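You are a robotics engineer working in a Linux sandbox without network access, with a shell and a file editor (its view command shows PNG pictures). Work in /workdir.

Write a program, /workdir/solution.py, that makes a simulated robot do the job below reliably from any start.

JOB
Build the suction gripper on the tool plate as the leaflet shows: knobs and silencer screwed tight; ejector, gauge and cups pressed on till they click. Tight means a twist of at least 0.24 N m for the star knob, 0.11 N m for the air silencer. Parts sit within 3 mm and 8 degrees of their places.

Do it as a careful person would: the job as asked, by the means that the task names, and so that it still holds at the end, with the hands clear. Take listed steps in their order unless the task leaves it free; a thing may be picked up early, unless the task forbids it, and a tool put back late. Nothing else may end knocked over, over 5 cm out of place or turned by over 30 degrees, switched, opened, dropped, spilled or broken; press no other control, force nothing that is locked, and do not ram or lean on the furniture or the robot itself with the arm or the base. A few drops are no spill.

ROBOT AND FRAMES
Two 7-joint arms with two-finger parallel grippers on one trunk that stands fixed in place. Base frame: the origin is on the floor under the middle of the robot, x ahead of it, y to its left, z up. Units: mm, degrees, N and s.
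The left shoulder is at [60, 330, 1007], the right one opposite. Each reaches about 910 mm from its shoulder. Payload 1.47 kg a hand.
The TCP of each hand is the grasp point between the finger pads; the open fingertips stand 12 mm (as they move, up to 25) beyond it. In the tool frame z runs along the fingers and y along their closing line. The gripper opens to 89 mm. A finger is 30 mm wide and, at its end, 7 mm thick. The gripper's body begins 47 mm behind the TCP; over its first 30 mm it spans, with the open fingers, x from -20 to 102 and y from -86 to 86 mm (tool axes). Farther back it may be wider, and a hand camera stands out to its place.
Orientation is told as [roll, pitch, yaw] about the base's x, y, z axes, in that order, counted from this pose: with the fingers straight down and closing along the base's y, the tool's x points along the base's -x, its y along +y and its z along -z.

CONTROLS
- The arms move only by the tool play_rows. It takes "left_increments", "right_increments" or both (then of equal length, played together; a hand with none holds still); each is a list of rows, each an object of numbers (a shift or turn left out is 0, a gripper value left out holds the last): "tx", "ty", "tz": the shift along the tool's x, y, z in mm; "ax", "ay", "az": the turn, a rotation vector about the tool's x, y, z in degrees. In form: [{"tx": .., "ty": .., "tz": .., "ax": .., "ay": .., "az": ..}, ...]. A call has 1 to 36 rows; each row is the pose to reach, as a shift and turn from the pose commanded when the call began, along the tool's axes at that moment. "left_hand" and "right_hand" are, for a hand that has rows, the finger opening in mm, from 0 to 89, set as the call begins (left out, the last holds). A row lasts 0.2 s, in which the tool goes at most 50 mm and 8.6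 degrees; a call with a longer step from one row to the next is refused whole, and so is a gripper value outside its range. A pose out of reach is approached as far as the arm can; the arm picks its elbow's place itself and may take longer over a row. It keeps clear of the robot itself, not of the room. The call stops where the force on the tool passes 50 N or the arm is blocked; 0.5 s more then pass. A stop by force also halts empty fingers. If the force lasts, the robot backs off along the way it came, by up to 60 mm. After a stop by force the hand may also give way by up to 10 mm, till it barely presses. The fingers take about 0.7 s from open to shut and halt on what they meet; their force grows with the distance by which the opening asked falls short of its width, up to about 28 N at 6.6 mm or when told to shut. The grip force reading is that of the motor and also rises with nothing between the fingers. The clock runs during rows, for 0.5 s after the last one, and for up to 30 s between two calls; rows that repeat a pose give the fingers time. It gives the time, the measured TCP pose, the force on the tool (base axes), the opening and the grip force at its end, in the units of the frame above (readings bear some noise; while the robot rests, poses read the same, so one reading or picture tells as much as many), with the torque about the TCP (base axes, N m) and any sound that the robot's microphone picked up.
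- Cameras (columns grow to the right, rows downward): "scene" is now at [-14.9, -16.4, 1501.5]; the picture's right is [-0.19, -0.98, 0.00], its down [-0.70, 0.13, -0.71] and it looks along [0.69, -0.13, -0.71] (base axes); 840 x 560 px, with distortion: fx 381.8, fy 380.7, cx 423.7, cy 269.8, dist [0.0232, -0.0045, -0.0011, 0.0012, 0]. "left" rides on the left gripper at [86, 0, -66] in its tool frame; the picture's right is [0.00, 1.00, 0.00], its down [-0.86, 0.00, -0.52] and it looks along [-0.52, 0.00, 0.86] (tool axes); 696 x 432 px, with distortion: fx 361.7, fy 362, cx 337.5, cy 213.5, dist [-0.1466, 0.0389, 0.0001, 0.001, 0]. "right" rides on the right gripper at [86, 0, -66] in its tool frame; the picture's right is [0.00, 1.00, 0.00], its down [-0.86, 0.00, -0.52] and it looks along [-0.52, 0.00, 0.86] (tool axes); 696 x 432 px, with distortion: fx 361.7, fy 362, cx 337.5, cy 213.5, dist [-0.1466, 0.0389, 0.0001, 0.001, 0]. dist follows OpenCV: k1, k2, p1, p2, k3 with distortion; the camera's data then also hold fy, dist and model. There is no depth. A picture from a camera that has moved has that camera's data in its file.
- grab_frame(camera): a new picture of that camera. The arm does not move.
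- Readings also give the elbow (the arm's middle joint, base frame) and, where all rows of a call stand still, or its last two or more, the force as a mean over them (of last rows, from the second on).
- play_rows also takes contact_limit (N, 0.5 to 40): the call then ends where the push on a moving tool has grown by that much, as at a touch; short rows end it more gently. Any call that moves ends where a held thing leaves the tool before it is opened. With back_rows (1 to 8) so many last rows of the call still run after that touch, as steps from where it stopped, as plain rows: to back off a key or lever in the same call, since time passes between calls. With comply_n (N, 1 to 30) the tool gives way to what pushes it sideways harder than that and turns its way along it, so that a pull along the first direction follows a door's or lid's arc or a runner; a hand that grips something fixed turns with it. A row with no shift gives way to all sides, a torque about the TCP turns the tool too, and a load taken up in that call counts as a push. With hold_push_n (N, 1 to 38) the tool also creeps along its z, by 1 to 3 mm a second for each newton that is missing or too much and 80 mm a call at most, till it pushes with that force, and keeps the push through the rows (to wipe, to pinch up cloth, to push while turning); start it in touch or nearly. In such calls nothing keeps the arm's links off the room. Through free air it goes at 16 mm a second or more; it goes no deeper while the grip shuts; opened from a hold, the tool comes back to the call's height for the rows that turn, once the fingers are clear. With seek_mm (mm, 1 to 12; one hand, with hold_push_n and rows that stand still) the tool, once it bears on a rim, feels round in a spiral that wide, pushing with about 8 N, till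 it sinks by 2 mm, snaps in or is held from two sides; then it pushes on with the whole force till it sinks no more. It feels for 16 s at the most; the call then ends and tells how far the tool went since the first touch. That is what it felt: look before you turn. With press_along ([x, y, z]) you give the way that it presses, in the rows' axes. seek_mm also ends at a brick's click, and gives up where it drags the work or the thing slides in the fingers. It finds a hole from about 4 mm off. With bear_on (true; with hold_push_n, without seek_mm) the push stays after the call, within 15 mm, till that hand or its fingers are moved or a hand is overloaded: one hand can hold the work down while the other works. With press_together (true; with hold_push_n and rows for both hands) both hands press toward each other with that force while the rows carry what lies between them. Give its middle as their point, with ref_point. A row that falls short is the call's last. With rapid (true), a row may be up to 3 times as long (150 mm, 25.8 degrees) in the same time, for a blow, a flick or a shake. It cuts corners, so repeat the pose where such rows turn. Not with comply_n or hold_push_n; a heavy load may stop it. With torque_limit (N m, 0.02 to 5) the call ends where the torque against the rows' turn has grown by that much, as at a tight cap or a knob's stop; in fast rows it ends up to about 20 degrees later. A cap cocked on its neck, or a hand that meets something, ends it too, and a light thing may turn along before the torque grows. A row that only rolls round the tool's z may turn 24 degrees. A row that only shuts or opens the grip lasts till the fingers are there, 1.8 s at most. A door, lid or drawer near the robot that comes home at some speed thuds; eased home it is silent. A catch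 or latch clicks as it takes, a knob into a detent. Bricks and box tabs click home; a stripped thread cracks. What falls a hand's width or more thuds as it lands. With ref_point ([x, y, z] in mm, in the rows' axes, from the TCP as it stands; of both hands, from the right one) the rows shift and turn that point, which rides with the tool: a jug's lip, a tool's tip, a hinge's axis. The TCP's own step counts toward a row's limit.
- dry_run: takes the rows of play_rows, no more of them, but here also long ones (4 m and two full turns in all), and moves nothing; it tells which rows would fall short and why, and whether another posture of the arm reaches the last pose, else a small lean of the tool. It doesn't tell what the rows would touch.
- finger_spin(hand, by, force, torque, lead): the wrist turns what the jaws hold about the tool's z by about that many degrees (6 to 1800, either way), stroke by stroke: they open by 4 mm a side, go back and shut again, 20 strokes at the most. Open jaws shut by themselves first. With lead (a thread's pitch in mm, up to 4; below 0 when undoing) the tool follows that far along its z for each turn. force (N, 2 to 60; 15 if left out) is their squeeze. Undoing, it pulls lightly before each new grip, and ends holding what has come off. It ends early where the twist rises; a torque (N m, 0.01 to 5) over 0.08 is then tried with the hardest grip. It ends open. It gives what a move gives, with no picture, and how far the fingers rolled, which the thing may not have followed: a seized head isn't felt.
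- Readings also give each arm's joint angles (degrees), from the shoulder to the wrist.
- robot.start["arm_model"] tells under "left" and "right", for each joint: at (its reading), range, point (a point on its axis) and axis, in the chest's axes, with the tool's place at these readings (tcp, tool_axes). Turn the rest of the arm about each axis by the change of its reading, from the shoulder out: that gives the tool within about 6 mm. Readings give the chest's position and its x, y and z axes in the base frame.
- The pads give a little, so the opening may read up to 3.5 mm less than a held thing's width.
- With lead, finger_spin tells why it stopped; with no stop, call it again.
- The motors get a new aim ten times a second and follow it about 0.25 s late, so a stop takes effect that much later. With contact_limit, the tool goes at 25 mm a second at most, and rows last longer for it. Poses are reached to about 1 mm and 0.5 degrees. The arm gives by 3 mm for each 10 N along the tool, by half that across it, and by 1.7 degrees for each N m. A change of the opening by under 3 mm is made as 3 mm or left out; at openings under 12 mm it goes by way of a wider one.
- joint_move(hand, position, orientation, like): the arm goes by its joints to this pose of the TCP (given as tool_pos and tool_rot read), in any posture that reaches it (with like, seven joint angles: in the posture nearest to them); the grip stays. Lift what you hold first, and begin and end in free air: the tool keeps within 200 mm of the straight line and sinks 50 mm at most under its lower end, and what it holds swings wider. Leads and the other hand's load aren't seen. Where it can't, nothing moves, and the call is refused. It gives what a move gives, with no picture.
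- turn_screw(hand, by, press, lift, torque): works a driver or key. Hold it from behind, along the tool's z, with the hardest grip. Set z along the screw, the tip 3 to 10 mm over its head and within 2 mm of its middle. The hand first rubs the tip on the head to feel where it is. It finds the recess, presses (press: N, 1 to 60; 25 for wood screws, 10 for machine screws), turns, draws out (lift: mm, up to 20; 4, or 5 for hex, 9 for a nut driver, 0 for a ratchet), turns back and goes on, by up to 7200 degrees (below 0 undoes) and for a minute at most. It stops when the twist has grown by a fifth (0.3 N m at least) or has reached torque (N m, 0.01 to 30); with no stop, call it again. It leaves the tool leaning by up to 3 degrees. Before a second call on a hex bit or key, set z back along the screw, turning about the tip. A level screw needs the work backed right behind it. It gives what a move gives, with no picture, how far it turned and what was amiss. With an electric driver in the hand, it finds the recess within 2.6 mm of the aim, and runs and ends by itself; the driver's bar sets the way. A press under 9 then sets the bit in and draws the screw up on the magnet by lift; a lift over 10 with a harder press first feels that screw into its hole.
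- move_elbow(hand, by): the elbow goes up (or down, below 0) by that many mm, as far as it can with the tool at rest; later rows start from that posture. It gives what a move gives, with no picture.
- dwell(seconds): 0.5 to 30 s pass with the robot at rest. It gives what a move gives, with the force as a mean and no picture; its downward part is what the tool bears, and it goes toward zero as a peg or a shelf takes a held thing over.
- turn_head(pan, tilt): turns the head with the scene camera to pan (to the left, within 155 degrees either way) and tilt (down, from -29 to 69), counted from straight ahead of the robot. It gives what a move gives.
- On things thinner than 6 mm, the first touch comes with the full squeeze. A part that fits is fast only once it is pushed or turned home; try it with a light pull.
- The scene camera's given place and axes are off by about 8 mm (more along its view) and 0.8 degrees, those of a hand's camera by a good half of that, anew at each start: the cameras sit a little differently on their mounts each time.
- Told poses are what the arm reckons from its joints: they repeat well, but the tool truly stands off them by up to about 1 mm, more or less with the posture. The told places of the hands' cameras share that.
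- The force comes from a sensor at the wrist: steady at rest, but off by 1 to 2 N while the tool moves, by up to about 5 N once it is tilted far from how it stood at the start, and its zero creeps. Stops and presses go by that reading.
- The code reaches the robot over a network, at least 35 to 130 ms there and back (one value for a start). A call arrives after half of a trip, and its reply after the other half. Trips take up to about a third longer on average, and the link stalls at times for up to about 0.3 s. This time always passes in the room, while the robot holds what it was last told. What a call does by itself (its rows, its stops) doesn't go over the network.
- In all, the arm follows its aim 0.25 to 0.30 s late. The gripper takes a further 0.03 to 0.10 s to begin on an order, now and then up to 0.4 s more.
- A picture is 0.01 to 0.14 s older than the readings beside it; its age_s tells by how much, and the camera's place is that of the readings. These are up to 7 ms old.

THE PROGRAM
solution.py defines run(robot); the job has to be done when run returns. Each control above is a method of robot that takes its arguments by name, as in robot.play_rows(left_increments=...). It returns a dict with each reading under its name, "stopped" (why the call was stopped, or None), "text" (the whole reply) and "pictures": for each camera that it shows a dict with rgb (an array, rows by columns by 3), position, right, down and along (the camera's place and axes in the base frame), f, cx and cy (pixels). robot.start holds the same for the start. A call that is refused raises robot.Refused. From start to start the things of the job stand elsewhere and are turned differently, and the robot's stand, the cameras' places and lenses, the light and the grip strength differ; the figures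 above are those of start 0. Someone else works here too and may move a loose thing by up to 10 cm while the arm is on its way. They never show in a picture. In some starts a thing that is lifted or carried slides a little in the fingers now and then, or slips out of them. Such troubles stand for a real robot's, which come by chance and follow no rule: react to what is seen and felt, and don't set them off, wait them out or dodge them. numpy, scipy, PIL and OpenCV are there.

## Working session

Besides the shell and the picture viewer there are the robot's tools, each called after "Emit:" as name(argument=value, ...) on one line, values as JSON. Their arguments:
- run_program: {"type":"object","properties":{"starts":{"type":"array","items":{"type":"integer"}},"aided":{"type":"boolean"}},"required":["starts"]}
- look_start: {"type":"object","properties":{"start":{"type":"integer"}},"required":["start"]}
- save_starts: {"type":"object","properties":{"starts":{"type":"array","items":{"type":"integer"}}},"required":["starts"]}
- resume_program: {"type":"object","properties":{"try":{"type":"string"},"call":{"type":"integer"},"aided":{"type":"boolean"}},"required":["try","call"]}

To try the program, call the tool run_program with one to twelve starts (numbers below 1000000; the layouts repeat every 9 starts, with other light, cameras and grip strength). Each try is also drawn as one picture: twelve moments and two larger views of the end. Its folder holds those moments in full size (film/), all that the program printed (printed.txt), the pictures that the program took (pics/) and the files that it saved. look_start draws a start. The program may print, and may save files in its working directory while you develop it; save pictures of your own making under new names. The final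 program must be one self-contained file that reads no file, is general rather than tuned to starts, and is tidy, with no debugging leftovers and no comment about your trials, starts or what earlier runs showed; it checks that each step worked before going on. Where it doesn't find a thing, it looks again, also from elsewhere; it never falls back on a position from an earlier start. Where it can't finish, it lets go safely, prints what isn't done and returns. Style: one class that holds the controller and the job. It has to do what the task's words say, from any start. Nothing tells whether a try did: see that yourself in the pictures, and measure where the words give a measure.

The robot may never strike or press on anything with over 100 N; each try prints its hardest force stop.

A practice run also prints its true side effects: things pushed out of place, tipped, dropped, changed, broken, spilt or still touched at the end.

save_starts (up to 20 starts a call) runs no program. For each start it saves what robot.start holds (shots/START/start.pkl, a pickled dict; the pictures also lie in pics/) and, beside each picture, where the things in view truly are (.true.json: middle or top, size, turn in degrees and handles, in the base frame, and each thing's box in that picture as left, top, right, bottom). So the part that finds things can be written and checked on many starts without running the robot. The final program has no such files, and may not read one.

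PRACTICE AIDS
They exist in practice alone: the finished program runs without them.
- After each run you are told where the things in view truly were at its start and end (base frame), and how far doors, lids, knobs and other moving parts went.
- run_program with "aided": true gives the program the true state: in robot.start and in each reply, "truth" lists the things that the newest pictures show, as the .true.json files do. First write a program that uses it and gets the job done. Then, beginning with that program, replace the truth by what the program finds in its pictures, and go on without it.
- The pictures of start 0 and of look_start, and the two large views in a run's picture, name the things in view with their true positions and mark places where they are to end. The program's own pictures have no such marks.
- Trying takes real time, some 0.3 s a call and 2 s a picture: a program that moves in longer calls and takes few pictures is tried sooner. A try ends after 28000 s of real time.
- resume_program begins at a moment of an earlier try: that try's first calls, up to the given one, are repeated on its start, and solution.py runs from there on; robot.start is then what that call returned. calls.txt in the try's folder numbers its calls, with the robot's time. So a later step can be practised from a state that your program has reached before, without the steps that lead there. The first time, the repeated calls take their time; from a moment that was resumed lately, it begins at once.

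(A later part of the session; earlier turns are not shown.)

```bash
cd /workdir && cat src/c_vision.py
```

```text
    # ---------------------------------------------------------------- seeing

    def look(self):
        """Takes a picture with the working hand's camera."""
        shot = self.robot.grab_frame(camera=self.hand)["pictures"][self.hand]
        return self.make_view(self.hand, shot, self.tool(), self.gap())

    @staticmethod
    def make_view(hand, shot, tool, gap):
        image = shot["rgb"].astype(np.float32)
        pixels = image[::4, ::4].reshape(-1, 3)
        grey = pixels.mean(axis=1)
        plain = (grey > 0.6 * np.percentile(grey, 70)) & (np.ptp(pixels, axis=1) < 0.35 * grey)
        image /= np.median(pixels[plain] if plain.sum() > 100 else pixels, axis=0) + 1e-3
        small = cv2.resize(image, None, fx=0.125, fy=0.125, interpolation=cv2.INTER_AREA)
        grey, level = small.mean(axis=2), 1.0
        for low, high in ((0.6, 1.35), (0.75, 1.12)):
            plain = ((np.ptp(small, axis=2) < 0.08 * grey) & (grey > low * level) & (grey < high * level)) * 1.0
            level = (gaussian_filter(grey * plain, 6) + 0.01) / (gaussian_filter(plain, 6) + 0.01)
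        image /= cv2.resize(level, image.shape[1::-1])[..., None]
        matrix = np.array([[shot["f"], 0, shot["cx"]], [0, shot.get("fy", shot["f"]), shot["cy"]], [0, 0, 1.0]])
        return SimpleNamespace(hand=hand, image=image, matrix=matrix, tool=tool, gap=gap, scores={},
                               lens=np.array(shot.get("dist", [0] * 5), float))

    @staticmethod
    def score(view, paint):
        if paint not in view.scores:
            view.scores[paint] = PAINTS[paint][0](*np.moveaxis(view.image, 2, 0), view.image.mean(axis=2))
        return view.scores[paint]

    def camera(self, view):
        return chain(view.tool, self.mount[view.hand])

    @staticmethod
    def flatten(camera, points):
        """Where points appear to an ideal pinhole camera."""
        local = (points - camera[0]) @ camera[1]
        return local[:, :2] / np.maximum(local[:, 2:], 5.0)

    @staticmethod
    def pixels(view, flat):
        k1, k2, p1, p2, k3 = view.lens
        x, y = flat.T
        r2 = x * x + y * y
        gain = 1 + np.minimum(r2, 2.5) * (k1 + np.minimum(r2, 2.5) * (k2 + r2 * k3))
        bent = np.c_[x * gain + 2 * p1 * x * y + p2 * (r2 + 2 * x * x),
                     y * gain + p1 * (r2 + 2 * y * y) + 2 * p2 * x * y]
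        return bent * np.diag(view.matrix)[:2] + view.matrix[:2, 2]

    def in_frame(self, view, point):
        flat = self.flatten(self.camera(view), point[None])
        return np.linalg.norm(flat) < 1.3 and np.all(np.abs(self.pixels(view, flat) / view.image.shape[1::-1] - 0.5) < 0.47)

    def on_level(self, view, pixels, height):
        """Where the rays through some pixels meet a level plane."""
        flat = cv2.undistortPointsIter(np.array(pixels, float).reshape(-1, 1, 2), view.matrix, view.lens,
                                       None, None, (cv2.TERM_CRITERIA_COUNT, 20, 0)).reshape(-1, 2)
        origin, axes = self.camera(view)
        rays = np.c_[flat, np.ones(len(flat))] @ axes.T
        return origin + rays * ((height - origin[2]) / np.minimum(rays[:, 2], -0.05))[:, None]

    def cover(self, view, pieces, margin):
        """A mask of the pixels that convex pieces (in the base frame) cover."""
        mask = np.zeros(view.image.shape[:2], np.uint8)
        for piece in pieces:
            hull = cv2.convexHull(self.flatten(self.camera(view), piece).astype(np.float32))[:, 0]
            steps = np.linspace(0, 1, 6, endpoint=False)[:, None]
            rim = (hull[:, None] + steps * (np.roll(hull, -1, axis=0) - hull)[:, None]).reshape(-1, 2)
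            cv2.fillPoly(mask, [np.clip(self.pixels(view, rim), -5000, 5000).round().astype(np.int32)], 1)
        return cv2.dilate(mask, np.ones((2 * margin + 1,) * 2, np.uint8)) > 0

    def blind(self, view, others=(), level=0.0):
        """The pixels hidden by the fingers and by what stands over a level of other things, given as (name, pose)."""
        fingers = [placed(view.tool, box(*bounds.T) * (1, side, 1))
                   for bounds in hand_boxes(view.gap)[:4] for side in (1, -1)]
        pieces = [placed(pose, points) for name, pose in others for points in SOLIDS[name]]
        return self.cover(view, fingers + [piece for piece in pieces if piece[:, 2].max() > level + 3], 2)

    def outline(self, view, model, pose):
        """Samples on a model's edges: model points, their pixels, outward normals and paints."""
        camera = self.camera(view)
        flats = [self.flatten(camera, placed(pose, points)) for points, _, _ in model]
        orders = [cv2.convexHull(flat.astype(np.float32), returnPoints=False)[:, 0] for flat in flats]
        hulls = [flat[order] for flat, order in zip(flats, orders)]
        sides = [np.roll(hull, -1, axis=0) - hull for hull in hulls]
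        lengths = [np.linalg.norm(side, axis=1) + 1e-12 for side in sides]
        outward = [side[:, ::-1] * (1, -1) / length[:, None] for side, length in zip(sides, lengths)]
        focal = view.matrix[0, 0]
        samples = []
        for index, (points, paint, role) in enumerate(model):
            sight = camera[0] - placed(pose, points[0])
            facing = sight @ pose[1][:, 2] / np.linalg.norm(sight) * {"mark": 1, "sole": -1}.get(role, 0)
            if paint is None or role in ("mark", "sole") and facing < 0.3:
                continue
            ends = np.cumsum(lengths[index])
            count = int(np.clip(ends[-1] * focal / 3, 12, 240))
            along = (np.arange(count) + 0.5) / count * ends[-1]
            edge = np.searchsorted(ends, along)
            share = (1 - (ends[edge] - along) / lengths[index][edge])[:, None]
            first, second = points[orders[index]][edge], points[np.roll(orders[index], -1)][edge]
            spots = first + share * (second - first)
            flat = self.flatten(camera, placed(pose, spots))
            shown = np.ones(count, bool)
            for other, (_, _, other_role) in enumerate(model):
                if other != index and (other_role == "screen" or other_role == "body" and not facing):
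                    outside = ((flat[:, None] - hulls[other]) * outward[other]).sum(axis=2).max(axis=1)
                    shown &= outside * focal > (2.0 if other_role == "screen" else 0.3)
            at = self.pixels(view, flat)
            normal = outward[index][edge]
            tangent = self.pixels(view, flat + 1e-3 * normal[:, ::-1] * (-1, 1)) - at
            normal = tangent[:, ::-1] * (1, -1) / np.linalg.norm(tangent, axis=1)[:, None]
            samples.append((spots[shown], at[shown], normal[shown], paint))
        return samples

    def edges(self, view, model, pose, blind, reach):
        """Finds the picture's edge within reach pixels of each visible sample of a model."""
        height, width = blind.shape

        def visible(at):
            column, row = at.round().astype(int).T
            inside = (column > 3) & (column < width - 4) & (row > 3) & (row < height - 4)
            return inside & ~blind[np.clip(row, 0, height - 1), np.clip(column, 0, width - 1)]

        steps = np.arange(-reach - 1, reach + 1.01, 0.5)
        found, total = [np.zeros((0, 7))], 0
        for spots, at, normal, paint in self.outline(view, model, pose):
            keep = visible(at) & (np.linalg.norm(spots[:, :2], axis=1) < 130)
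            spots, at, normal = spots[keep], at[keep], normal[keep]
            total += len(at)
            if not len(at):
                continue
            line = at[:, None] + steps[:, None] * normal[:, None]
            across = (normal[:, ::-1] * (-1, 1))[:, None]
            profile = np.mean([map_coordinates(self.score(view, paint), np.moveaxis(line + k * across, 2, 0)[::-1],
                                               order=1, mode="nearest") for k in (-1, 0, 1)], axis=0)
            fall = gaussian_filter1d(profile[:, :-2] - profile[:, 2:], 1.0, axis=1)
            peak = 1 + np.argmax(fall[:, 1:-1] * (1 - 0.3 * (steps[2:-2] / reach) ** 2), axis=1)
            before, top, after = (fall[np.arange(len(at)), peak + k] for k in (-1, 0, 1))
            offset = steps[peak + 1] + np.clip(0.25 * (before - after) / np.minimum(before - 2 * top + after, -1e-9),
                                               -0.5, 0.5)
            edge = at + offset[:, None] * normal
            good = (top > 0.03) & (np.abs(offset) < reach) & visible(edge)
            found.append(np.c_[spots, edge, normal][good])
        return np.vstack(found), total

    def misfit(self, view, camera, pose, found):
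        at = self.pixels(view, self.flatten(camera, placed(pose, found[:, :3])))
        return ((at - found[:, 3:5]) * found[:, 5:]).sum(axis=1)

    @staticmethod
    def solve(residual, start, slack, scale):
        """Robust Gauss-Newton fit; slack holds the prior deviation of each unknown (0: fixed)."""
        free = np.flatnonzero(slack)
        values = np.array(start, float)
        for _ in range(4):
            errors = residual(values)
            slopes = np.array([(residual(values + 0.01 * np.eye(len(values))[k]) - errors) / 0.01 for k in free]).T
            weights = 1 / (1 + (errors / scale) ** 2) ** 2
            prior = np.asarray(slack, float)[free] ** -2
            normal = slopes.T @ (weights[:, None] * slopes) + np.diag(prior)
            values[free] -= np.linalg.solve(normal, slopes.T @ (weights * errors) + prior * values[free])
        return values

    def fit(self, view, model, guess, slack, blind, reach=8):
        """Fits a model's pose to a picture; slack is (x, y, z, roll, pitch, yaw) in level axes along its x.

        The result holds the pose, the share of its visible outline that lies on an edge in the
        picture (support), a finer measure of the same (closeness) and the number of visible samples.
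        """
        camera, axes = self.camera(view), turn(yaw_of(guess) * UP)

        def moved(values):
            return guess[0] + axes @ values[:3], turn(axes @ values[3:]) @ guess[1]

        values = np.zeros(6)
        for span in [span for span in (24, 16, 12, 8, 5, 3) if span <= reach] + [2.5]:
            found, total = self.edges(view, model, moved(values), blind, span)
            if len(found) < 8:
                return SimpleNamespace(pose=guess, support=0.0, seen=total, found=found, closeness=0.0)
            values = self.solve(lambda v: self.misfit(view, camera, moved(v), found), values, slack, span / 2)
        errors = np.abs(self.misfit(view, camera, moved(values), found))
        return SimpleNamespace(pose=moved(values), support=np.sum(errors < 1.2) / total, seen=total, found=found,
                               closeness=np.exp(-errors ** 2).sum() / total)

    def painted(self, view, paint):
        return cv2.GaussianBlur(self.score(view, paint), (0, 0), 1.0) > PAINTS[paint][1]

    def patches(self, view, paint, blind):
        """Contours of the patches of one paint, each with a flag for being partly hidden."""
        blind = blind.copy()
        blind[:2], blind[-2:], blind[:, :2], blind[:, -2:] = True, True, True, True
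        mask = (self.painted(view, paint) & ~blind).astype(np.uint8)
        near = cv2.dilate(blind.astype(np.uint8), np.ones((3, 3), np.uint8))
        contours = cv2.findContours(mask, cv2.RETR_LIST, cv2.CHAIN_APPROX_NONE)[0]
        return [(contour[:, 0], bool(near[contour[:, 0, 1], contour[:, 0, 0]].any()))
                for contour in contours if cv2.contourArea(contour, oriented=True) < -40]

    @staticmethod
    def rectangle(points):
        """Middle, length, width and bearing of the smallest rectangle round level points."""
        middle, (first, second), angle = cv2.minAreaRect(points[:, :2].astype(np.float32))
        return np.array(middle), max(first, second), min(first, second), angle + (90 if second > first else 0)

    def paint_at(self, view, paint, points):
        at = self.pixels(view, self.flatten(self.camera(view), np.atleast_2d(points)))
        return map_coordinates(self.score(view, paint), at.T[::-1], order=1, mode="constant")

    def spot_plate(self, view):
        """The tool plate in a picture, by its black frame and red mark; None if it isn't there."""
        origin = self.camera(view)[0]
        blind, best = self.blind(view), None
        for contour, cut in self.patches(view, "dark", blind):
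            middle, length, width, angle = self.rectangle(self.on_level(view, contour, origin[2] - 100))
            if cut or not 2.2 < length / max(width, 1e-3) < 3.2 or not 15 < length < 130:
                continue
            top = origin + (np.r_[middle, origin[2] - 100] - origin) * 97.5 / length
            for yaw in (angle - 90, angle + 90):
                guess = upright(top - UP * FRAME_HEIGHT / 2, yaw)
                if self.paint_at(view, "red", placed(guess, [0, -57, 0]))[0] > 0.2:
                    fit = self.fit(view, MODELS["plate"], guess, (10, 10, 10, 0.5, 0.5, 5), blind)
                    if fit.support > (best.support if best else 0.55):
                        best = fit
        return best

    def fit_loose(self, view, name, guess, blind):
        """Fits a part that rests somewhere."""
        guesses = [guess]
        if name in self.tumbled and (180 in FALLS[name].rolls if plumb(guess) else round(tilt_of(guess)) == 90):
            guesses.append(chain(guess, (PARTS[name].height * UP, turn([180, 0, 0]))))
        if name == "knob" and plumb(guess):
            guesses = [chain(each, upright([0, 0, 0], yaw)) for each in guesses for yaw in (0, 13, 26, 39)]
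        if name == "arm":
            guesses = [chain(guess, upright([along, 0, 0])) for along in (0, -4, 4, -8, 8, -13, 13)]
        slack = (8, 8, 0, 0, 0, 0 if plumb(guess) and PARTS[name].round and name != "knob" else 10)
        fits = [self.fit(view, (MODELS if standing(each) else FALLEN_MODELS)[name], each, slack, blind)
                for each in guesses]
        best = max(fits, key=self.evidence)
        if name == "gauge" and standing(best.pose):
            if self.paint_at(view, "yellow", placed(best.pose, rings((7.5, 26)))).mean() > 0.1:
                return fits[-1 if standing(guess) else 0]    # its brass stem points up
            best.pose = self.read_needle(view, best.pose)
        return best

    def match(self, view, model, paint, pose, mask, bounds):
        """Slides a model's silhouette over a box in a mask of its paint; returns the best score and pixel shift."""
        camera = self.camera(view)
        pieces = sorted([(placed(pose, points), shade) for points, shade, _ in model],
                        key=lambda piece: -np.linalg.norm(piece[0].mean(axis=0) - camera[0]))
        shapes = [self.pixels(view, self.flatten(camera, points)).round().astype(np.int32) for points, _ in pieces]
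        painted = np.vstack([shape for shape, (_, shade) in zip(shapes, pieces) if shade == paint])
        corner, size = painted.min(axis=0) - 4, np.ptp(painted, axis=0) + 9
        if size.max() > 900:
            return 0.0, np.zeros(2)
        labels = np.zeros(size[::-1], np.uint8)
        for shape, (_, shade) in zip(shapes, pieces):
            cv2.fillConvexPoly(labels, cv2.convexHull(shape - corner), {paint: 1, None: 2, "pit": 2}.get(shade, 0))
        inside = labels == 1
        ring = (cv2.dilate(inside.astype(np.uint8), np.ones((9, 9), np.uint8)) > 0) & (labels == 0)
        weights = inside / max(inside.sum(), 40) - 0.6 * ring / max(ring.sum(), 1)
        first, extent = np.array(bounds[:2]) - size // 2, np.array(bounds[2:]) + size
        window = cv2.warpAffine(mask, np.c_[np.eye(2), -first], extent.tolist(), borderValue=HIDDEN)
        _, score, _, best = cv2.minMaxLoc(cv2.matchTemplate(window, weights.astype(np.float32), cv2.TM_CCORR))
        return score, first + best - corner

    def guesses(self, view, contour, mask, name, level, fallen):
        """The poses in which a standing, or a fallen, part might make some of a patch: (score, name, pose)."""
        part = PARTS[name]
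        paint, model = (FALLS[name].paint, FALLEN_MODELS[name]) if fallen else (part.paint, MODELS[name])
        model = [(points, paint if shade == "vivid" else shade, role) for points, shade, role in model]
        painted = np.vstack([points for points, shade, _ in model if shade == paint])
        anchor = (painted.min(axis=0) + painted.max(axis=0)) / 2
        for roll in FALLS[name].rolls if fallen else (0,):
            lying = resting(name, turn([roll, 0, 0]), anchor, np.zeros(3), level)
            height = placed(lying, anchor)[2]
            middle, length, _, angle = self.rectangle(self.on_level(view, contour, height))
            if length < 0.3 * np.ptp(painted, axis=0).max() or not self.within_reach(np.r_[middle, level]):
                continue
            if level > self.bench and np.any(np.abs(placed(inverse(self.plate), np.r_[middle, 0])[:2]) > (100, 78)):
                continue
            at = self.pixels(view, self.flatten(self.camera(view), np.r_[middle, height][None]))
            yaws = (angle, angle + 180) if not part.round else range(0, 360, 20) if roll % 180 else (0,)
            for yaw in yaws[:1] if name == "arm" else yaws:
                pose = chain(upright(np.r_[middle, 0], yaw), lying)
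                score, shift = self.match(view, model, paint, pose, mask, cv2.boundingRect(contour))
                yield score, name, shifted(pose, self.on_level(view, at + shift, height)[0] - np.r_[middle, height])

    def identify(self, view, contour, paint, kinds, level, blind):
        """The part that best explains a patch of one paint, as (name, pose); None if none does."""
        mask = np.where(blind, HIDDEN, self.painted(view, paint)).astype(np.float32)
        guesses = sorted([guess for name, fallen in kinds
                          for guess in self.guesses(view, contour, mask, name, level, fallen)],
                         key=lambda guess: -guess[0])
        tried, fits = Counter(), []
        for score, name, guess in guesses:
            tried[name, round(tilt_of(guess))] += 1
            if score > max(0.5, guesses[0][0] - 0.25) and tried[name, round(tilt_of(guess))] <= 4:
                fits.append((name, self.fit_loose(view, name, guess, blind)))
        fits = [(name, fit) for name, fit in fits if fit.seen >= 20 and self.convincing(name, fit)]
        name, fit = max(fits, key=lambda pair: self.evidence(pair[1]), default=(None, None))
        return fit and (name, fit.pose)

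    def spot(self, view, names, level, known):
        """The parts of some kinds that rest on a level and aren't known yet, as (name, pose)."""
        found, blind = [], self.blind(view, known, level) if names else None
        for paint in PAINTS:
            kinds = [(name, False) for name in names if PARTS[name].paint == paint]
            kinds += [(name, True) for name in names if FALLS[name].paint == paint and name in self.tumbled]
            for contour, _ in self.patches(view, paint, blind) if kinds else ():
                for _ in range(3):
                    hit = self.identify(view, contour, paint, kinds, level, blind)
                    if hit:
                        found.append(hit)
                        blind = blind | self.blind(view, [hit], level)
                    if not hit or blind[contour[:, 1], contour[:, 0]].mean() > 0.75:
                        break
        return found

    @staticmethod
    def evidence(fit):
        return (fit.closeness - 0.4) * fit.seen

    @staticmethod
    def convincing(name, fit):
        return fit.seen >= 15 and fit.support > (0.65 if standing(fit.pose) and name != "spring" else 0.55)

    def read_needle(self, view, pose):
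        """The gauge's pose, turned so that its x runs along the red needle."""
        def redness(yaw):
            return self.paint_at(view, "red", placed(upright(pose[0], yaw), box(range(5, 14), (0,), (26,)))).sum()

        return upright(pose[0], max(range(-180, 180, 2), key=redness))

    def calibrate(self, sightings):
        """Finds the camera's true mount and the plate's pose from several views of the plate."""
        start = upright(np.mean([fit.pose[0] for _, fit in sightings], axis=0), yaw_of(sightings[0][1].pose))

        def unpack(values):
            return (chain(start, upright(values[:3], values[3])),
                    chain(NOMINAL_MOUNT, (values[4:7], turn(values[7:]))))

        def residual(values):
            plate, mount = unpack(values)
            return np.concatenate([self.misfit(view, chain(view.tool, mount), plate, fit.found)
                                   for view, fit in sightings])

        values = np.zeros(10)
        for scale in (30, 5, 1):
            values = self.solve(residual, values, (30, 30, 30, 5, 3, 3, 4, 0.2, 0.2, 0.2), scale)
        self.plates[self.hand], self.mount[self.hand] = unpack(values)
        return float(np.median(np.abs(residual(values))))
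```

```bash
cd /workdir && cat src/d_plan.py src/e_find.py
```

```text
    # ---------------------------------------------------------------- planning

    @staticmethod
    def reaches(hand, tool):
        """Whether a tool pose lies well within the arm's reach."""
        axis = tool[1][:, 2]
        back = SHOULDER[hand] - (tool[0] - WRIST_BACK * axis)
        along = back @ axis
        return (-105 < SIDE[hand] * wrap(heading_of(tool)) < 60
                and np.hypot(np.linalg.norm(back - along * axis) - WRIST_OFFSET, along) < WRIST_REACH)

    def hand_for(self, point):
        return "left" if point[1] > self.plate[0][1] else "right"

    def within_reach(self, point):
        hand = self.hand_for(point)
        return self.reaches(hand, (point + 20 * UP, lean(bearing(point - SHOULDER[hand]), 60)))

    @staticmethod
    def awkwardness(hand, point, heading):
        return abs(wrap(heading - bearing(point - SHOULDER[hand]))) / 30

    @staticmethod
    def obstacles(things, near):
        """The points on some things round a place, and one far below it."""
        points = cloud(things)
        return np.vstack([points[np.linalg.norm(points[:, :2] - near[:2], axis=1) < 260], near - 500 * UP])

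    def headroom(self, tool, gap, points):
        """The least height of the TCP at which the hand and its load pass well over some points."""
        points = points[np.linalg.norm(points[:, :2] - tool[0][:2], axis=1) < 280]
        bodies = [(tool, low * (1, 0, 1) - high * (0, 1, 0), high) for low, high in hand_boxes(gap)]
        least = self.bench + 100
        if self.load:
            pose, shape = chain(tool, self.load.grip), SKELETONS[self.load.name]
            bodies.append((pose, shape.min(axis=0), shape.max(axis=0)))
            least = self.bench + 20 + tool[0][2] - bottom_of(self.load.name, pose)
        for (origin, axes), low, high in bodies:
            local, down = (points - origin) @ axes, -axes[2] + 1e-9
            first, second = (low - MARGIN - local) / down, (high + MARGIN - local) / down
            enter, leave = np.minimum(first, second).max(axis=1), np.maximum(first, second).min(axis=1)
            least = max(least, tool[0][2] + leave[enter < leave].max(initial=-np.inf))
        return least

    @staticmethod
    def clearance(tool, gap, points):
        """The least distance from the hand to some points."""
        local = ((points - tool[0]) @ tool[1]).astype(np.float32)
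        x, y, z = local[:, 0], np.abs(local[:, 1]), local[:, 2]
        return float(min(np.max([low[0] - x, x - high[0], low[1] - y, y - high[1], low[2] - z, z - high[2]], axis=0).min()
                         for low, high in hand_boxes(gap)))

    @staticmethod
    def part_clearance(name, pose, points):
        """The least distance from a part to some points."""
        local, size = (points - pose[0]) @ pose[1], SKELETONS[name].max(axis=0)
        aside = (np.linalg.norm(local[:, :2], axis=1) - PARTS[name].width / 2 if PARTS[name].round
                 else (np.abs(local[:, :2]) - size[:2]).max(axis=1))
        return float(np.max([aside, -local[:, 2], local[:, 2] - PARTS[name].height], axis=0).min())

    @staticmethod
    def grip_pose(name, pose, heading, tilt):
        """The tool pose that has a standing part just ahead of the fingers' lowest corner."""
        part = PARTS[name]
        rotation = lean(heading, tilt)
        corner = pose[0] + part.low * UP - turn(heading * UP) @ [2, 0, 0]
        return corner - rotation @ [-15, 0, fingertip(part.width)], rotation

    @staticmethod
    def hold(name, poses, rotation, stem, width):
        """The tool pose that has most of a stem between the pads and keeps the hand off the ground
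        in all poses of the part; None if there is none."""
        tip, points = fingertip(width), placed(poses[0], stem)
        middle = points.mean(axis=0)
        spots = box(range(-22, 23, 2), (0,), tip - np.arange(-10, 24, 1.5))
        inside = (points - middle) @ rotation + spots[:, None]
        depth = np.clip(np.minimum(15 - np.abs(inside[..., 0]), tip - inside[..., 2]), 0, 6).mean(axis=1)
        origins = middle - spots @ rotation.T
        corners = np.vstack([box(*(bounds * (1, 0, 1)).T) for bounds in hand_boxes(width)[[0, 4, 5]]])
        corners = placed(inverse(poses[0]), origins[:, None] + corners @ rotation.T)
        free = np.all([placed(pose, corners)[..., 2].min(axis=1) > bottom_of(name, pose) + 1.5 for pose in poses], axis=0)
        if not PARTS[name].round and width == FALLS[name].width:
            free &= corners[..., 2].min(axis=1) > FALLS[name].span[0]
        best = np.argmax(free * (depth - 0.01 * np.linalg.norm(spots - (tip - 12) * UP, axis=1)))
        return (origins[best], rotation) if free[best] and depth[best] > 0.9 else None

    @staticmethod
    def headings(name, pose):
        """The headings at which the fingers close across a part whose axis is plumb."""
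        if not PARTS[name].round:
            return wrap(yaw_of(pose) + np.array([0, 180]))
        return wrap(yaw_of(pose) + 90 + np.arange(14) * 180 / 7) if name == "knob" else np.arange(-180, 180, 10)

    def tilts_for(self, hand, name, place):
        """The tilts of a hand with which it can work a part at its place."""
        swings = (-STROKE / 2, STROKE / 2) if name in THREADS else (0,) if PARTS[name].round else ()
        outward = bearing(place[0] - SHOULDER[hand])
        return [tilt for tilt in PARTS[name].tilts
                if all(self.reaches(hand, self.grip_pose(name, shifted(place, 20 * UP), outward + swing, tilt))
                       for swing in swings)]

    def takings(self, hand, name, pose, place):
        """The ways to take a standing part so that it can be put on its place: (cost, tool, width, poses)."""
        tilts = self.tilts_for(hand, name, place)
        for heading in self.headings(name, pose):
            for tilt in tilts:
                there = self.grip_pose(name, place, heading + yaw_of(place) - yaw_of(pose), tilt)
                if name not in ("ejector", "gauge") or self.reaches(hand, there):
                    yield (abs(tilt - PARTS[name].tilts[0]) / 5, self.grip_pose(name, pose, heading, tilt),
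                           PARTS[name].width, [pose])

    def stems(self, name, pose):
        """The ways to close the fingers across a part's axis: (heading, points between the pads, width)."""
        fall = FALLS[name]
        headings = self.headings(name, pose) if plumb(pose) else wrap(yaw_of(pose) + np.array([-90, 90]))
        return [(heading, box((x,), (0,), np.linspace(*fall.span, 7)), fall.width)
                for x in fall.stems for heading in headings]

    def tippings(self, hand, name, pose):
        """The ways to turn a fallen part upright where it is, or from its head to its side."""
        middle, level = PARTS[name].height / 2 * UP, bottom_of(name, pose)
        for heading, stem, width in self.stems(name, pose):
            if not self.reaches(hand, (pose[0], lean(heading, -5))):
                continue
            axis = lean(heading, 0)[:, 1]
            needed = np.degrees(np.arctan2(np.cross(pose[1][:, 2], UP) @ axis, pose[1][2, 2]))
            for angle in (needed,) if abs(needed) < 135 and name not in ("bush", "spring") else (90, -90):
                poses = [resting(name, turn(share * angle * axis) @ pose[1], middle, placed(pose, middle), level)
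                         for share in np.linspace(0, 1, 7)]
                for mean in (20, 30, 40):
                    tool = self.hold(name, poses, lean(heading, mean - angle / 2), stem, width)
                    if tool:
                        yield abs(mean - 25) / 5, tool, width, poses

    def liftings(self, hand, name, pose):
        """The ways to take a part in any position, only to put it down elsewhere.

        The fingers may also come askew and turn the part square as they shut.
        """
        part, tilts = PARTS[name], (0, 15, 30, 45, 60)
        across = box((0,), np.linspace(-0.3, 0.3, 7) * part.width, (part.height / 2,))
        if standing(pose) and not part.round:
            grips = [(heading, box((0,), (0,), np.linspace(2, part.height, 7)), part.width)
                     for heading in self.headings(name, pose)]
        else:
            grips = self.stems(name, pose) if part.round else []
        if round(tilt_of(pose)) == 90:
            grips += [(yaw_of(pose) + flip, across, part.height) for flip in (0, 180)]
        for skew in (0,) if part.round and plumb(pose) else (0, 20, -20, 40, -40):
            square = about(pose, middle_of(name, pose), skew)
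            for (heading, stem, width), tilt in product(grips, tilts[:4 if name == "arm" else 5]):
                if self.reaches(hand, (pose[0], lean(heading + skew, tilt))):
                    tool = self.hold(name, [square], lean(heading + skew, tilt), stem, width)
                    if tool:
                        yield abs(tilt - 30) / 15 + abs(skew) / 4, tool, min(width + 0.8 * abs(skew), 80), [square]

    def roomiest(self, hand, name, options, points):
        """The best of some ways to take a part among some obstacles; None if the hand reaches none."""
        ranked, best = [], None
        for cost, tool, width, poses in options:
            tools = [chain(pose, chain(inverse(poses[0]), tool)) for pose in poses]
            if all(self.reaches(hand, shifted(each, rise * UP)) for each in tools for rise in (0, 70)):
                cost += self.awkwardness(hand, tool[0], heading_of(tool)) + 8 * sum(
                    apart(tool, old) < 20 and np.linalg.norm(turn_between(old[1], tool[1])) < 25 for old in self.balked)
                ranked += [(cost, tools, width, poses, UP), (cost + 2, tools, width, poses, -tool[1][:, 2])]
        for cost, tools, width, poses, way in sorted(ranked, key=lambda option: option[0]):
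            if best and best.merit >= ROOM - cost:
                break
            shifts = [15 * way, 35 * way, 60 * way, 60 * way + 30 * UP]
            stops = tools[::2] + [shifted(tools[0], shift) for shift in shifts]
            stops += [shifted(tools[-1], rise * UP) for rise in (25, 50) if poses[1:]]
            room = min([self.clearance(stop, width + PLAY, points) for stop in stops]
                       + [self.part_clearance(name, pose, points) + 4
                          for pose in poses[2::2] or [shifted(poses[0], shift) for shift in shifts]])
            merit = min(room, ROOM) + 3 * min(room - 4, 0) - cost
            if best is None or merit > best.merit:
                best = SimpleNamespace(hand=hand, tool=tools[0], width=width, poses=poses, way=way, room=room,
                                       merit=merit)
        return best

    def plan_next(self, name, pose, place, things):
        """The best way to take a standing part for its place, or to tip a fallen one, among some things."""
        middle = middle_of(name, pose)
        hand = self.hand_for(middle)
        options = self.takings(hand, name, pose, place) if standing(pose) else self.tippings(hand, name, pose)
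        plan = self.roomiest(hand, name, options, self.obstacles(things, middle))
        if plan:
            plan.purpose = "take" if standing(pose) else "tip"
        return plan

    def plan_shift(self, thing, place):
        """The best way to take a part that is wanted at a place in order to put it down on a better spot first."""
        middle = middle_of(thing.name, thing.pose)
        hand = self.hand_for(middle)
        plan = self.roomiest(hand, thing.name, self.liftings(hand, thing.name, thing.pose),
                             self.obstacles(self.assembly() + self.stock(but=thing), middle))
        if plan:
            plan.purpose, plan.place, plan.merit = "shift", place, plan.merit - 12
        return plan

    def plan(self, thing, place):
        """What is best done next with a part that is wanted at a place; None if nothing can be."""
        plan = self.plan_next(thing.name, thing.pose, place, self.assembly() + self.stock(but=thing))
        plans = [plan] if plan and plan.room >= 4 else [plan, self.plan_shift(thing, place)]
        return max((plan for plan in plans if plan and plan.room > -6), key=lambda plan: plan.merit, default=None)

    def plan_clearing(self, thing, plan):
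        """The pose on the bare bench to which a part is best shifted; None if there is none."""
        spots = placed(self.plate, SPOTS[self.bare & (SIDE[self.hand] * SPOTS[:, 1] > 0)])
        name, held, middle = thing.name, plan.poses[0], middle_of(thing.name, thing.pose)
        things = self.assembly(STEPS[:3] + self.fitted[3:]) + self.stock(but=thing)
        points, best = cloud(things), SimpleNamespace(merit=-np.inf, pose=None)

        def openness(spot):
            return (min(np.linalg.norm(points[:, :2] - spot[:2], axis=1).min(), 100)
                    - 0.1 * np.linalg.norm((spot - middle)[:2]) - 0.2 * (spot[0] - SHOULDER[self.hand][0]))

        for spot in sorted(spots, key=openness, reverse=True)[:16]:
            near = self.obstacles(things, spot)
            for heading in SIDE[self.hand] * np.array([0, -30, 30, -60, 55, -90]):
                rotation = turn((heading - heading_of(plan.tool)) * UP) @ held[1]
                pose = resting(name, rotation, PARTS[name].height / 2 * UP, spot, self.bench)
                tool = chain(pose, chain(inverse(held), plan.tool))
                if not self.reaches(self.hand, tool) or self.part_clearance(name, pose, near) < 8 or min(
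                        self.clearance(shifted(tool, rise * UP), plan.width + PLAY, near) for rise in (0, 30, 60)) < 5:
                    continue
                following = self.plan_next(name, pose, plan.place, things)
                merit = following.merit if following else -50
                if merit > best.merit:
                    best = SimpleNamespace(merit=merit, pose=pose)
                if merit > ROOM - 4:
                    return pose
        return best.pose

    def plan_place(self, name, grip, place):
        """The pose in which a part that is held with some grip is best put on its place."""
        hand, offset = self.hand, -heading_of(inverse(grip))
        if name in THREADS:
            yaws = [self.first_heading(place) + offset]
        elif name in ("ejector", "gauge", "arm"):
            yaws = [yaw_of(place)] + [yaw_of(place) + 180] * (name == "arm")
        else:
            yaws = np.arange(-180, 180, 10) + offset
        points, options = self.obstacles(self.assembly() + self.stock(), place[0]), []
        for yaw in yaws:
            tool = chain(upright(place[0], yaw), inverse(grip))
            if self.reaches(hand, shifted(tool, 5 * (SHOULDER[hand] - tool[0]) / WRIST_REACH)):
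                room = min(self.clearance(shifted(tool, rise * UP), PARTS[name].width + PLAY, points)
                           for rise in (0, 20, 40))
                options.append((min(room, ROOM) - self.awkwardness(hand, place[0], yaw - offset), yaw))
        if not options:
            raise Trouble(f"the {name} can't be brought to its place")
        return upright(place[0], max(options)[1])

    def first_heading(self, place):
        """The heading at which the working hand begins a screwing stroke."""
        return bearing(place[0] - SHOULDER[self.hand]) + STROKE / 2

    # ---------------------------------------------------------------- finding

    def find_plate(self):
        """Looks for the tool plate, then views it from several sides to measure it and the camera."""
        side = SIDE[self.hand]
        for x, y in ((650, 110), (650, -40), (520, 110), (650, 260), (760, 160), (520, -40)):
            self.go((np.array([x, y * side, 990.0]), lean(-20 * side, 31)), rest=2)
            view = self.look()
            first = self.spot_plate(view)
            if first is None:
                continue
            sightings = [(view, first)]
            for offset, heading, tilt in (((-70, 0, 95), 0, 35), ((-10, 20, 115), -80, 45), ((-90, 0, 115), -25, 15),
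                                          ((-40, 0, 115), -25, 50), ((-40, 50, 140), -40, 35)):
                pose = first.pose[0] + np.multiply(offset, (1, side, 1)), lean(heading * side, tilt)
                if len(sightings) < 5 and self.reaches(self.hand, pose):
                    self.go(pose, rest=2)
                    view = self.look()
                    fit = self.spot_plate(view)
                    sightings += [(view, fit)] * bool(fit)
            if len(sightings) >= 3 and self.calibrate(sightings) < 1:
                return
        raise Impasse("the tool plate was not found")

    def notice(self, view):
        """Brings the list of loose parts, and the map of the bare bench, up to date with a picture."""
        doubtful = []
        for thing in list(self.loose):
            middle = middle_of(thing.name, thing.pose)
            if self.in_frame(view, middle):
                blind = self.blind(view, self.assembly() + self.stock(but=thing), bottom_of(thing.name, thing.pose))
                fit, sight = self.fit_loose(view, thing.name, thing.pose, blind), self.camera(view)[0] - middle
                if self.convincing(thing.name, fit):
                    thing.pose = fit.pose
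                elif fit.seen >= 15 and np.linalg.norm(sight[:2]) < 0.85 * sight[2]:
                    self.forget(thing)
                    doubtful += [thing] * int(fit.support > 0.45)
        for level, names in ((self.bench, set(PARTS)), (self.plate[0][2], self.tumbled)):
            found = self.spot(view, sorted(names & set(self.missing())), level, self.assembly() + self.stock())
            self.loose += [Thing(name, pose) for name, pose in found]
        self.loose += [thing for thing in doubtful if self.missing()[thing.name]
                       and all(apart(thing.pose, pose) > 30 for name, pose in self.stock() if name == thing.name)]
        shades = [self.paint_at(view, "bright", placed(self.plate, SPOTS + aside)) for aside in rings((25, 0))[::6]]
        self.bare |= np.abs(np.array(shades) - 1).max(axis=0) < 0.12

    def forget(self, thing):
        self.loose.remove(thing)
        self.clue = middle_of(thing.name, thing.pose)

    def missing(self):
        """How many parts of each kind are neither put on, nor held, nor seen lying about."""
        held = [self.load.name] if self.load else []
        return (Counter(name for name, _ in STEPS)
                - Counter([name for name, _ in self.fitted + self.stock()] + held))

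    def view_of(self, point, distance):
        """A picture of a point from as straight above as the hand can reach."""
        position, axes = self.mount[self.hand]
        for tilt in (33, 45, 57):
            rotation = lean(bearing(point - SHOULDER[self.hand]), tilt)
            tool = point - rotation @ (position + distance * axes[:, 2]), rotation
            if self.reaches(self.hand, tool):
                break
        self.travel(tool, gap=89, land=False)
        return self.look()

    def survey(self, lookout):
        ahead, outward, up, inward, tilt = lookout
        pose = self.plate[0] + (ahead, outward * SIDE[self.hand], up), lean(-inward * SIDE[self.hand], tilt)
        if self.reaches(self.hand, pose):
            self.travel(pose, gap=89, land=False)
            self.notice(self.look())

    def look_for_missing(self):
        """Looks where a part that is unaccounted for has last been."""
        if self.missing() - self.written_off and self.clue is not None:
            clue = np.r_[self.clue[:2], self.bench]
            self.use(self.hand_for(clue))
            self.notice(self.view_of(clue, 290))

    def take_stock(self):
        """Searches the bench till all parts are accounted for, or there is nowhere left to look from."""
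        self.look_for_missing()
        for lookouts in (NEAR_LOOKOUTS, FAR_LOOKOUTS):
            for hand in sorted(SIDE, key=self.hand.__ne__):
                for lookout in lookouts:
                    if not self.missing() - self.written_off:
                        return
                    self.tumbled |= set(self.missing())
                    self.use(hand)
                    self.survey(lookout)
        self.written_off = self.missing()

    def measure(self, view, place):
        """Where a place on the plate truly is, as a picture shows the plate, ejector and arms round it."""
        model = [(placed(chain(inverse(place), pose), points), paint, role) for name, pose in self.assembly()
                 if name == "plate" or not PARTS[name].round for points, paint, role in MODELS[name]]
        others = [(name, pose) for name, pose in self.assembly()[1:] if PARTS[name].round] + self.stock()
        if self.load:
            others.append((self.load.name, chain(view.tool, self.load.grip)))
        fit = self.fit(view, model, place, (1.5, 1.5, 1, 0, 0, 0.5), self.blind(view, others, self.plate[0][2]), 3)
        trusted = fit.seen >= 40 and fit.support > 0.6 and apart(fit.pose, place) < 1.5
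        return at_height(fit.pose, place[0][2]) if trusted else place

    def locate_arm(self):
        """The pose on the plate of the arm put on last: exactly that of a set of pins if it is seated there."""
        view = self.view_of(self.plate[0], 270)
        blind = self.blind(view, self.assembly()[1:-1], self.plate[0][2] + EJECTOR_TOP)
        seats = [spot for name, spot in STEPS[len(self.fitted) - 1:] if name == "arm"]
        fit = max((self.fit(view, MODELS["arm"], chain(self.plate, shifted(seat, rise * UP)), (3, 3, 6, 3, 3, 3), blind)
                   for seat in seats for rise in (0, 12, 24)), key=lambda fit: fit.closeness)
        if fit.support < 0.6:
            self.fitted.pop()
            self.tumbled.add("arm")
            raise Trouble("the arm is not on its pins")
        pose = chain(inverse(self.plate), fit.pose)
        pose = next((seat for seat in seats if apart(seat, pose) < 3 and pose[0][2] < 4 and tilt_of(pose) < 3), pose)
        self.fitted[-1] = ("arm", pose)
        return pose
```

```bash
cd /workdir && cat src/f_carry.py src/g_join.py
```

```text
    # ---------------------------------------------------------------- taking and bringing

    def fetch(self, name, place):
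        """Finds a part of one kind and picks it up, after standing it up or moving it clear if need be."""
        for _ in range(12):
            if not any(thing.name == name for thing in self.loose):
                self.written_off.pop(name, None)
            self.take_stock()
            plans = [(self.plan(thing, place), thing) for thing in self.loose if thing.name == name]
            plan, thing = max((pair for pair in plans if pair[0]), key=lambda pair: pair[0].merit, default=(None, None))
            if plan is None:
                break
            if self.handle(thing, plan, lambda: self.plan(thing, place)):
                return
        raise Impasse(f"no {name} was found that could be picked up")

    def make_room(self):
        """Moves away the parts that would be hard to get at once the arms are on."""
        self.take_stock()
        for thing in [thing for thing in self.loose if PARTS[thing.name].round and apart(thing.pose, self.plate) < 220]:
            last = max(index for index, (name, _) in enumerate(STEPS) if name == thing.name)
            *things, (_, place) = self.assembly(STEPS[:last + 1])
            later = self.plan_next(thing.name, thing.pose, place, things)
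            if thing in self.loose and not (later and later.room >= 3):
                plan = self.plan_shift(thing, place)
                if plan and plan.room > 0:
                    self.handle(thing, plan, lambda: self.plan_shift(thing, place))
                    self.take_stock()

    def handle(self, thing, plan, replan):
        """Has a close look at a part and carries out the plan for it; tells whether it is now held."""
        self.use(plan.hand)
        self.travel(shifted(plan.tool, 60 * plan.way + 25 * UP), gap=89, land=False)
        self.notice(self.look())
        plan = replan() if thing in self.loose else None
        if plan is None or plan.hand != self.hand:
            return False
        goal = self.plan_clearing(thing, plan) if plan.purpose == "shift" else thing.pose
        if goal is None or not self.pick_up(thing, plan):
            self.balked.append(plan.tool)
            return False
        if plan.purpose == "tip":
            tool = chain(inverse(plan.poses[0]), self.here)
            self.go(*[shifted(chain(pose, tool), 3 * UP) for pose in plan.poses], rest=0)
            self.put_down(UP)
            return False
        if plan.purpose == "take":
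            self.check_load(self.look())
        if plan.way[2] < 1:
            self.go(shifted(self.here, 60 * plan.way))
        if plan.purpose == "shift":
            self.set_down(goal, UP)
        return plan.purpose == "take"

    def pick_up(self, thing, plan):
        """Approaches a part, looking again on the way, and takes hold of it; tells whether that worked."""
        name, expected = thing.name, thing.pose
        above = shifted(plan.tool, 60 * plan.way)
        self.travel(above, gap=plan.width + PLAY)
        self.settle(shifted(plan.tool, 45 * plan.way))
        self.notice(self.look())
        middle = middle_of(name, expected)
        shift = middle_of(name, thing.pose) - middle
        if thing in self.loose and np.linalg.norm(shift) < 4 and standing(thing.pose) == standing(expected):
            angle = 0 if PARTS[name].round and plumb(expected) else wrap(yaw_of(thing.pose) - yaw_of(expected))
            plan.poses = [shifted(about(pose, middle, angle), shift) for pose in plan.poses]
            self.go(shifted(about(self.here, middle, angle), shift))
            exact = plan.purpose == "take"
            if self.grasp(name, thing.pose if exact else plan.poses[0], plan.width, plan.way, exact):
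                self.forget(thing)
                return True
        self.go(above)
        return False

    def grasp(self, name, pose, width, way, exact):
        """Goes in from 45 mm away and shuts the fingers on a part; backs off if it isn't there."""
        start = self.here
        if not self.feel(-45 * way, limit=6, step=6):
            self.set_gap(0)
            if (width - SQUASH.get(name, 0) - 3.5 if exact else 0.3 * width) < self.gap() < width + 2.5:
                if exact and name == "cup":
                    pose = upright(pose[0], heading_of(self.here))
                grip = chain(inverse(self.tool()), pose)
                grip = (grip[0] * (1, 0, 1), grip[1]) if exact else grip
                self.load = SimpleNamespace(name=name, grip=grip, gap=self.gap(), home=pose, way=way, bias=None)
                return True
            self.set_gap(width + PLAY)
        self.go(start)
        return False

    def check_load(self, view):
        """Measures how the part lies in the fingers; a large one also shows whether it has slid down."""
        load, part = self.load, PARTS[self.load.name]
        if self.gap() < load.gap - 4:
            raise self.slipped()
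        model, pose, blind = MODELS[part.name], chain(view.tool, load.grip), self.blind(view)
        if part.name == "cup":
            model = [(rings((24, 39.5)) * (1, min(1, (self.gap() + 3.6) / 48), 1), "black", "body")]
        swing = 3 if part.name == "knob" else 0 if part.round else 1
        if part.width >= 28:
            fit = max((self.fit(view, model, shifted(pose, -drop * UP), (2, 2, 4, 0, 0, swing), blind, 5)
                       for drop in (0, 5)), key=lambda fit: fit.closeness)
            sag = (pose[0] - fit.pose[0])[2]
            if load.bias is None:
                load.bias = np.clip(sag, -1.5, 1.5)
            elif fit.support > 0.6 and sag - load.bias > 1.8:
                pose = shifted(pose, (load.bias - sag) * UP)
        fit = self.fit(view, model, pose, (2, 2, 0, 0, 0, swing), blind, 5)
        load.grip = chain(inverse(view.tool), fit.pose if fit.support > 0.6 else pose)
        return fit

    def bring(self, place):
        """Carries the held part to just over its place; returns that place as seen from there."""
        part, grip = PARTS[self.load.name], self.load.grip
        over = (part.rim - part.seat + 4) * UP
        place = self.plan_place(part.name, grip, place)
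        goal = shifted(chain(place, inverse(grip)), over + 14 * UP)
        beyond = max(placed(chain(stop, grip), SKELETONS[part.name])[:, 0].max()
                     for stop in [self.here] + self.line(self.here, goal)) - self.plate[0][0] - LEAFLET_AHEAD
        self.travel(*[shifted(self.here, (-beyond, 0, 0))] * int(beyond > 0), goal)
        view = self.look()
        self.check_load(view)
        place = self.measure(view, place)
        self.settle(shifted(chain(place, inverse(self.load.grip)), over + 4 * (part.width < 28) * UP))
        return place

    def let_go(self, way=UP):
        """Opens the fingers a little and draws back."""
        self.clue = chain(self.tool(), self.load.grip)[0] if self.load else self.clue
        self.set_gap(min(self.gap() + SQUASH.get(self.load and self.load.name, 0) + PLAY + 1, 89))
        self.load = None
        self.go(shifted(self.here, 50 * way))

    def put_down(self, way):
        """Lowers the held part till it rests on something, and lets go of it."""
        self.feel(-20 * UP)
        self.let_go(way)

    def set_down(self, pose, way):
        tool = chain(pose, inverse(self.load.grip))
        self.travel(shifted(tool, 10 * UP + 60 * (way[2] < 1) * way))
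        self.go(shifted(tool, 10 * UP))
        self.put_down(way)

    # ---------------------------------------------------------------- joining

    def rise(self, place, grips):
        """How high the load stands over its place; grips tells its pose in each hand that holds it."""
        return float(np.mean([chain(self.tool(hand), grip)[0][2] for hand, grip in grips.items()]) - place[0][2])

    def lower(self, place, grips):
        """Lowers the load till it touches or is a little past its place; returns how high it then stands."""
        shift = -(self.rise(place, grips) + 3) * UP
        self.play({hand: self.line(self.aim[hand], shifted(self.aim[hand], shift), 3) for hand in grips},
                  contact_limit=6)
        return self.rise(place, grips)

    def engage(self, part, place, grips):
        """Lowers the load, trying again a little aside where it lands on a rim.

        It has found its way when it sinks past the rim, or is guided to the same point from two sides.
        """
        starts, landings = dict(self.aim), []
        for offset in SEARCH:
            if landings:
                rise = max(5 + self.tool()[0][2] - starts[self.hand][0][2], 0)
                poses = {hand: shifted(starts[hand], offset + rise * UP) for hand in grips}
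                self.play({hand: [at_height(self.aim[hand], pose[0][2]), pose, pose] for hand, pose in poses.items()})
            sunk = part.rim - part.seat - self.lower(place, grips)
            if sunk > min(2, 0.45 * (part.rim - part.entry)) or any(apart(self.tool(), old) < 0.8 for old in landings):
                return
            landings.append(self.tool())
        raise Trouble(f"the {part.name} did not find its way in")

    def slide_home(self, part, place, grips):
        """Lowers a loose-fitting load all the way, wiggling it under a light push wherever it catches."""
        rise = self.rise(place, grips)
        for attempt in range(1, 7):
            if rise < 1.8:
                return
            starts, swing = dict(self.aim), 0 if part.round else 0.5 + 0.25 * attempt
            self.play({hand: [shifted(about(start, place[0], swing * np.sin(phase / 2)),
                                      (np.cos(phase), np.sin(phase), -5)) for phase in np.linspace(0, 4 * np.pi, 21)]
                       + [shifted(start, -5 * UP)] * 2 for hand, start in starts.items()})
            before, rise = rise, self.rise(place, grips)
            if before - rise < 1.5:
                self.play({hand: [start] * 2 for hand, start in starts.items()})
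                if rise < 8:    # it is home, having slid down in the fingers
                    return
            else:
                rise = self.lower(place, grips)
        raise Trouble(f"the {part.name} did not slide home")

    def push(self, force, zero):
        """One step toward pushing straight down with a force, and with none sideways."""
        error = self.force() - zero - force * UP
        self.go(shifted(self.here, np.clip(error * (0.15, 0.15, 0.7), -4, 4)), rest=2)
        return self.force()[2] - zero[2]

    def press_home(self, part, place, grips, zero):
        """Presses harder and harder till the load clicks; with no click it has to be home and bear a light pull."""
        force = 5.0
        for _ in range(20):
            if self.clicked or force > 30 or self.rise(place, grips) < -6:
                break
            force = self.push(force + 5, zero)
        for _ in range(10):
            if np.linalg.norm(self.force() - zero) < 2.5:
                break
            self.push(0, zero)
        if not (self.rise(place, grips) < 8 if self.clicked else self.rise(place, grips) < 2 and self.feel(10 * UP)):
            raise Trouble(f"the {part.name} did not click home")

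    def screw_home(self, part, place):
        """Turns the held part on its stud, stroke by stroke, till it is tight."""
        thread, tilt = THREADS[part.name], self.tilts_for(self.hand, part.name, place)[0]
        place = at_height(chain(self.tool(), self.load.grip), place[0][2])
        axis, start = place[0], self.grip_pose(part.name, place, self.first_heading(place), tilt)

        def arc(pose, first, last):
            return [about(pose, axis, angle) for angle in np.linspace(first, last, 11)[1:]]

        self.go(shifted(self.here, -3 * UP))
        self.play({self.hand: arc(self.here, 0, -STROKE)}, torque_limit=2 * thread.snug)
        self.load, self.clue, slow, firm = None, axis, 0, 0
        for _ in range(thread.strokes + 15):
            self.strokes += 1
            angle = wrap(heading_of(self.here) - heading_of(start))
            back = self.line(self.here, about(start, axis, angle)) + arc(start, angle, 0)
            self.play({self.hand: [self.here] * 2 + back}, part.width + 10)
            zero = self.twist(axis)
            self.set_gap(0)
            if self.gap() < part.width - 4:
                raise Trouble(f"the {part.name} is no longer on its stud")
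            if not slow:
                if self.play({self.hand: arc(start, 0, -STROKE)}, torque_limit=thread.snug):
                    slow, firm = 2, 0
                continue
            slow -= 1
            for angle in np.arange(thread.step, STROKE, thread.step):
                self.go(about(start, axis, -angle))
                firm += self.twist(axis) - zero >= thread.firm
                if firm >= 4:
                    if self.strokes < 0.7 * thread.strokes:
                        raise Trouble(f"the {part.name} jammed before it was home")
                    return
        raise Trouble(f"the {part.name} did not come tight")

    def regain(self, part, place):
        """Takes hold of a part that was last known at its place; returns that place, or None if it isn't there."""
        if self.clue is None or np.linalg.norm((self.clue - place[0])[:2]) > 40 or not self.missing()[part.name]:
            return None
        self.use("left" if self.tilts_for("left", part.name, place) and place[0][1] > self.plate[0][1] - 60
                 else "right")
        tilt = self.tilts_for(self.hand, part.name, place)[0]
        grip = chain(inverse(self.grip_pose(part.name, place, 0 if part.round else yaw_of(place), tilt)), place)
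        place = self.plan_place(part.name, grip, place)
        pose = shifted(place, (part.entry - part.seat) * UP)
        self.travel(shifted(chain(pose, inverse(grip)), 45 * UP), gap=part.width + PLAY + 4)
        if not self.grasp(part.name, pose, part.width, UP, True):
            return None
        self.load.home = None
        return place

    def put_on(self, name, spot):
        """Fetches a part and fixes it at a spot on the plate."""
        part, self.clicked = PARTS[name], False
        place = self.regain(part, chain(self.plate, spot))
        zero = self.force()
        if place is None:
            self.fetch(name, chain(self.plate, spot))
            place = self.bring(chain(self.plate, spot))
            zero, self.clicked, self.strokes = self.force(), False, 0
            self.engage(part, place, {self.hand: self.load.grip})
        if name in THREADS:
            self.screw_home(part, place)
        elif part.entry > part.seat:
            self.press_home(part, place, {self.hand: self.load.grip}, zero)
        else:
            self.slide_home(part, place, {self.hand: self.load.grip})
        self.fitted.append((name, spot))
        self.let_go()

    def pass_over(self, start, goal):
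        """Takes the arm by its rods with both hands, lifts it and sets it on a set of pins."""
        grips = {}
        try:
            for hand, side in SIDE.items():
                self.hand = hand
                arm = chain(self.plate, start)
                rod = max((chain(arm, upright([x, 0, 30])) for x in (-ROD_X, ROD_X)), key=lambda rod: side * rod[0][1])
                rotation = lean(-25 * side, 30)
                offset = -turn(-25 * side * UP) @ [4, 0, 0] - rotation @ [-15, 0, fingertip(8)]
                self.travel((rod[0] + offset + 55 * UP, rotation), gap=30)
                self.settle((self.measure(self.look(), rod)[0] + offset, rotation))
                grips[hand] = chain(inverse(self.tool()), arm)
            self.play({hand: [self.aim[hand]] * 2 for hand in SIDE}, 0)
            for pose in (at_height(start, 47), at_height(goal, 47), at_height(goal, STUD_TOP + 6)):
                ends = {hand: chain(chain(self.plates[hand], pose), inverse(grips[hand])) for hand in SIDE}
                if min(self.gap(hand) for hand in SIDE) < 4 or self.play(
                        {hand: self.line(self.aim[hand], end, 12) + [end] * 2 for hand, end in ends.items()}):
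                    raise Trouble("the arm was not held by both hands")
            self.engage(PARTS["arm"], chain(self.plate, goal), grips)
            self.fitted[-1] = ("arm", goal)
            self.slide_home(PARTS["arm"], chain(self.plate, goal), grips)
        finally:
            self.play({hand: [self.aim[hand]] * 2 for hand in SIDE}, 30)
            self.play({hand: self.line(self.aim[hand], shifted(self.aim[hand], 90 * UP)) for hand in SIDE})
            self.use("left")

    def put_arm(self, spot):
        """One hand puts an arm on the near pins; both hands take it on to the far ones, or seat it if it hangs."""
        if len(self.fitted) == self.done:
            self.make_room()
            self.put_on("arm", STEPS[2][1])
        for _ in range(3):
            pose = self.locate_arm()
            if pose is spot:
                return
            self.pass_over(pose, spot)
        raise Trouble("the arm is not seated")

    # ---------------------------------------------------------------- the job

    def prepare(self):
        self.take_posture()
        for hand in ("right", "left"):
            self.use(hand)
            self.find_plate()
            for lookout in NEAR_LOOKOUTS:
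                self.survey(lookout)

    def recover(self):
        """Gets the hand free after a step has gone wrong; a part that it still holds goes back where it was."""
        try:
            if self.load and self.load.home:
                self.set_down(self.load.home, self.load.way)
                return
        except Trouble as trouble:
            print(f"Trouble: {trouble}.")
        self.let_go()

    def do_step(self, name, spot):
        for _ in range(6):
            try:
                if len(self.fitted) == self.done or name == "arm":
                    self.put_arm(spot) if name == "arm" else self.put_on(name, spot)
                return
            except Trouble as trouble:
                print(f"Trouble: {trouble}.")
                self.recover()
        raise Impasse(f"the {name} could not be put on")

    def build(self):
        for name, spot in STEPS[self.done:]:
            self.do_step(name, spot)
            self.done += 1

    def work(self):
        """Does the job, or as much of it as can be done, and leaves both hands clear."""
        try:
            self.prepare()
            self.build()
            print("The suction gripper is built.")
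        except (Impasse, Trouble) as trouble:
            left = Counter(name for name, _ in STEPS[self.done:])
            print(f"Stopped: {trouble}. Not put on:", ", ".join(f"{count} x {name}" for name, count in left.items()))
        try:
            self.park()
        except Trouble as trouble:
            print(f"The hand is not back at rest: {trouble}.")
```

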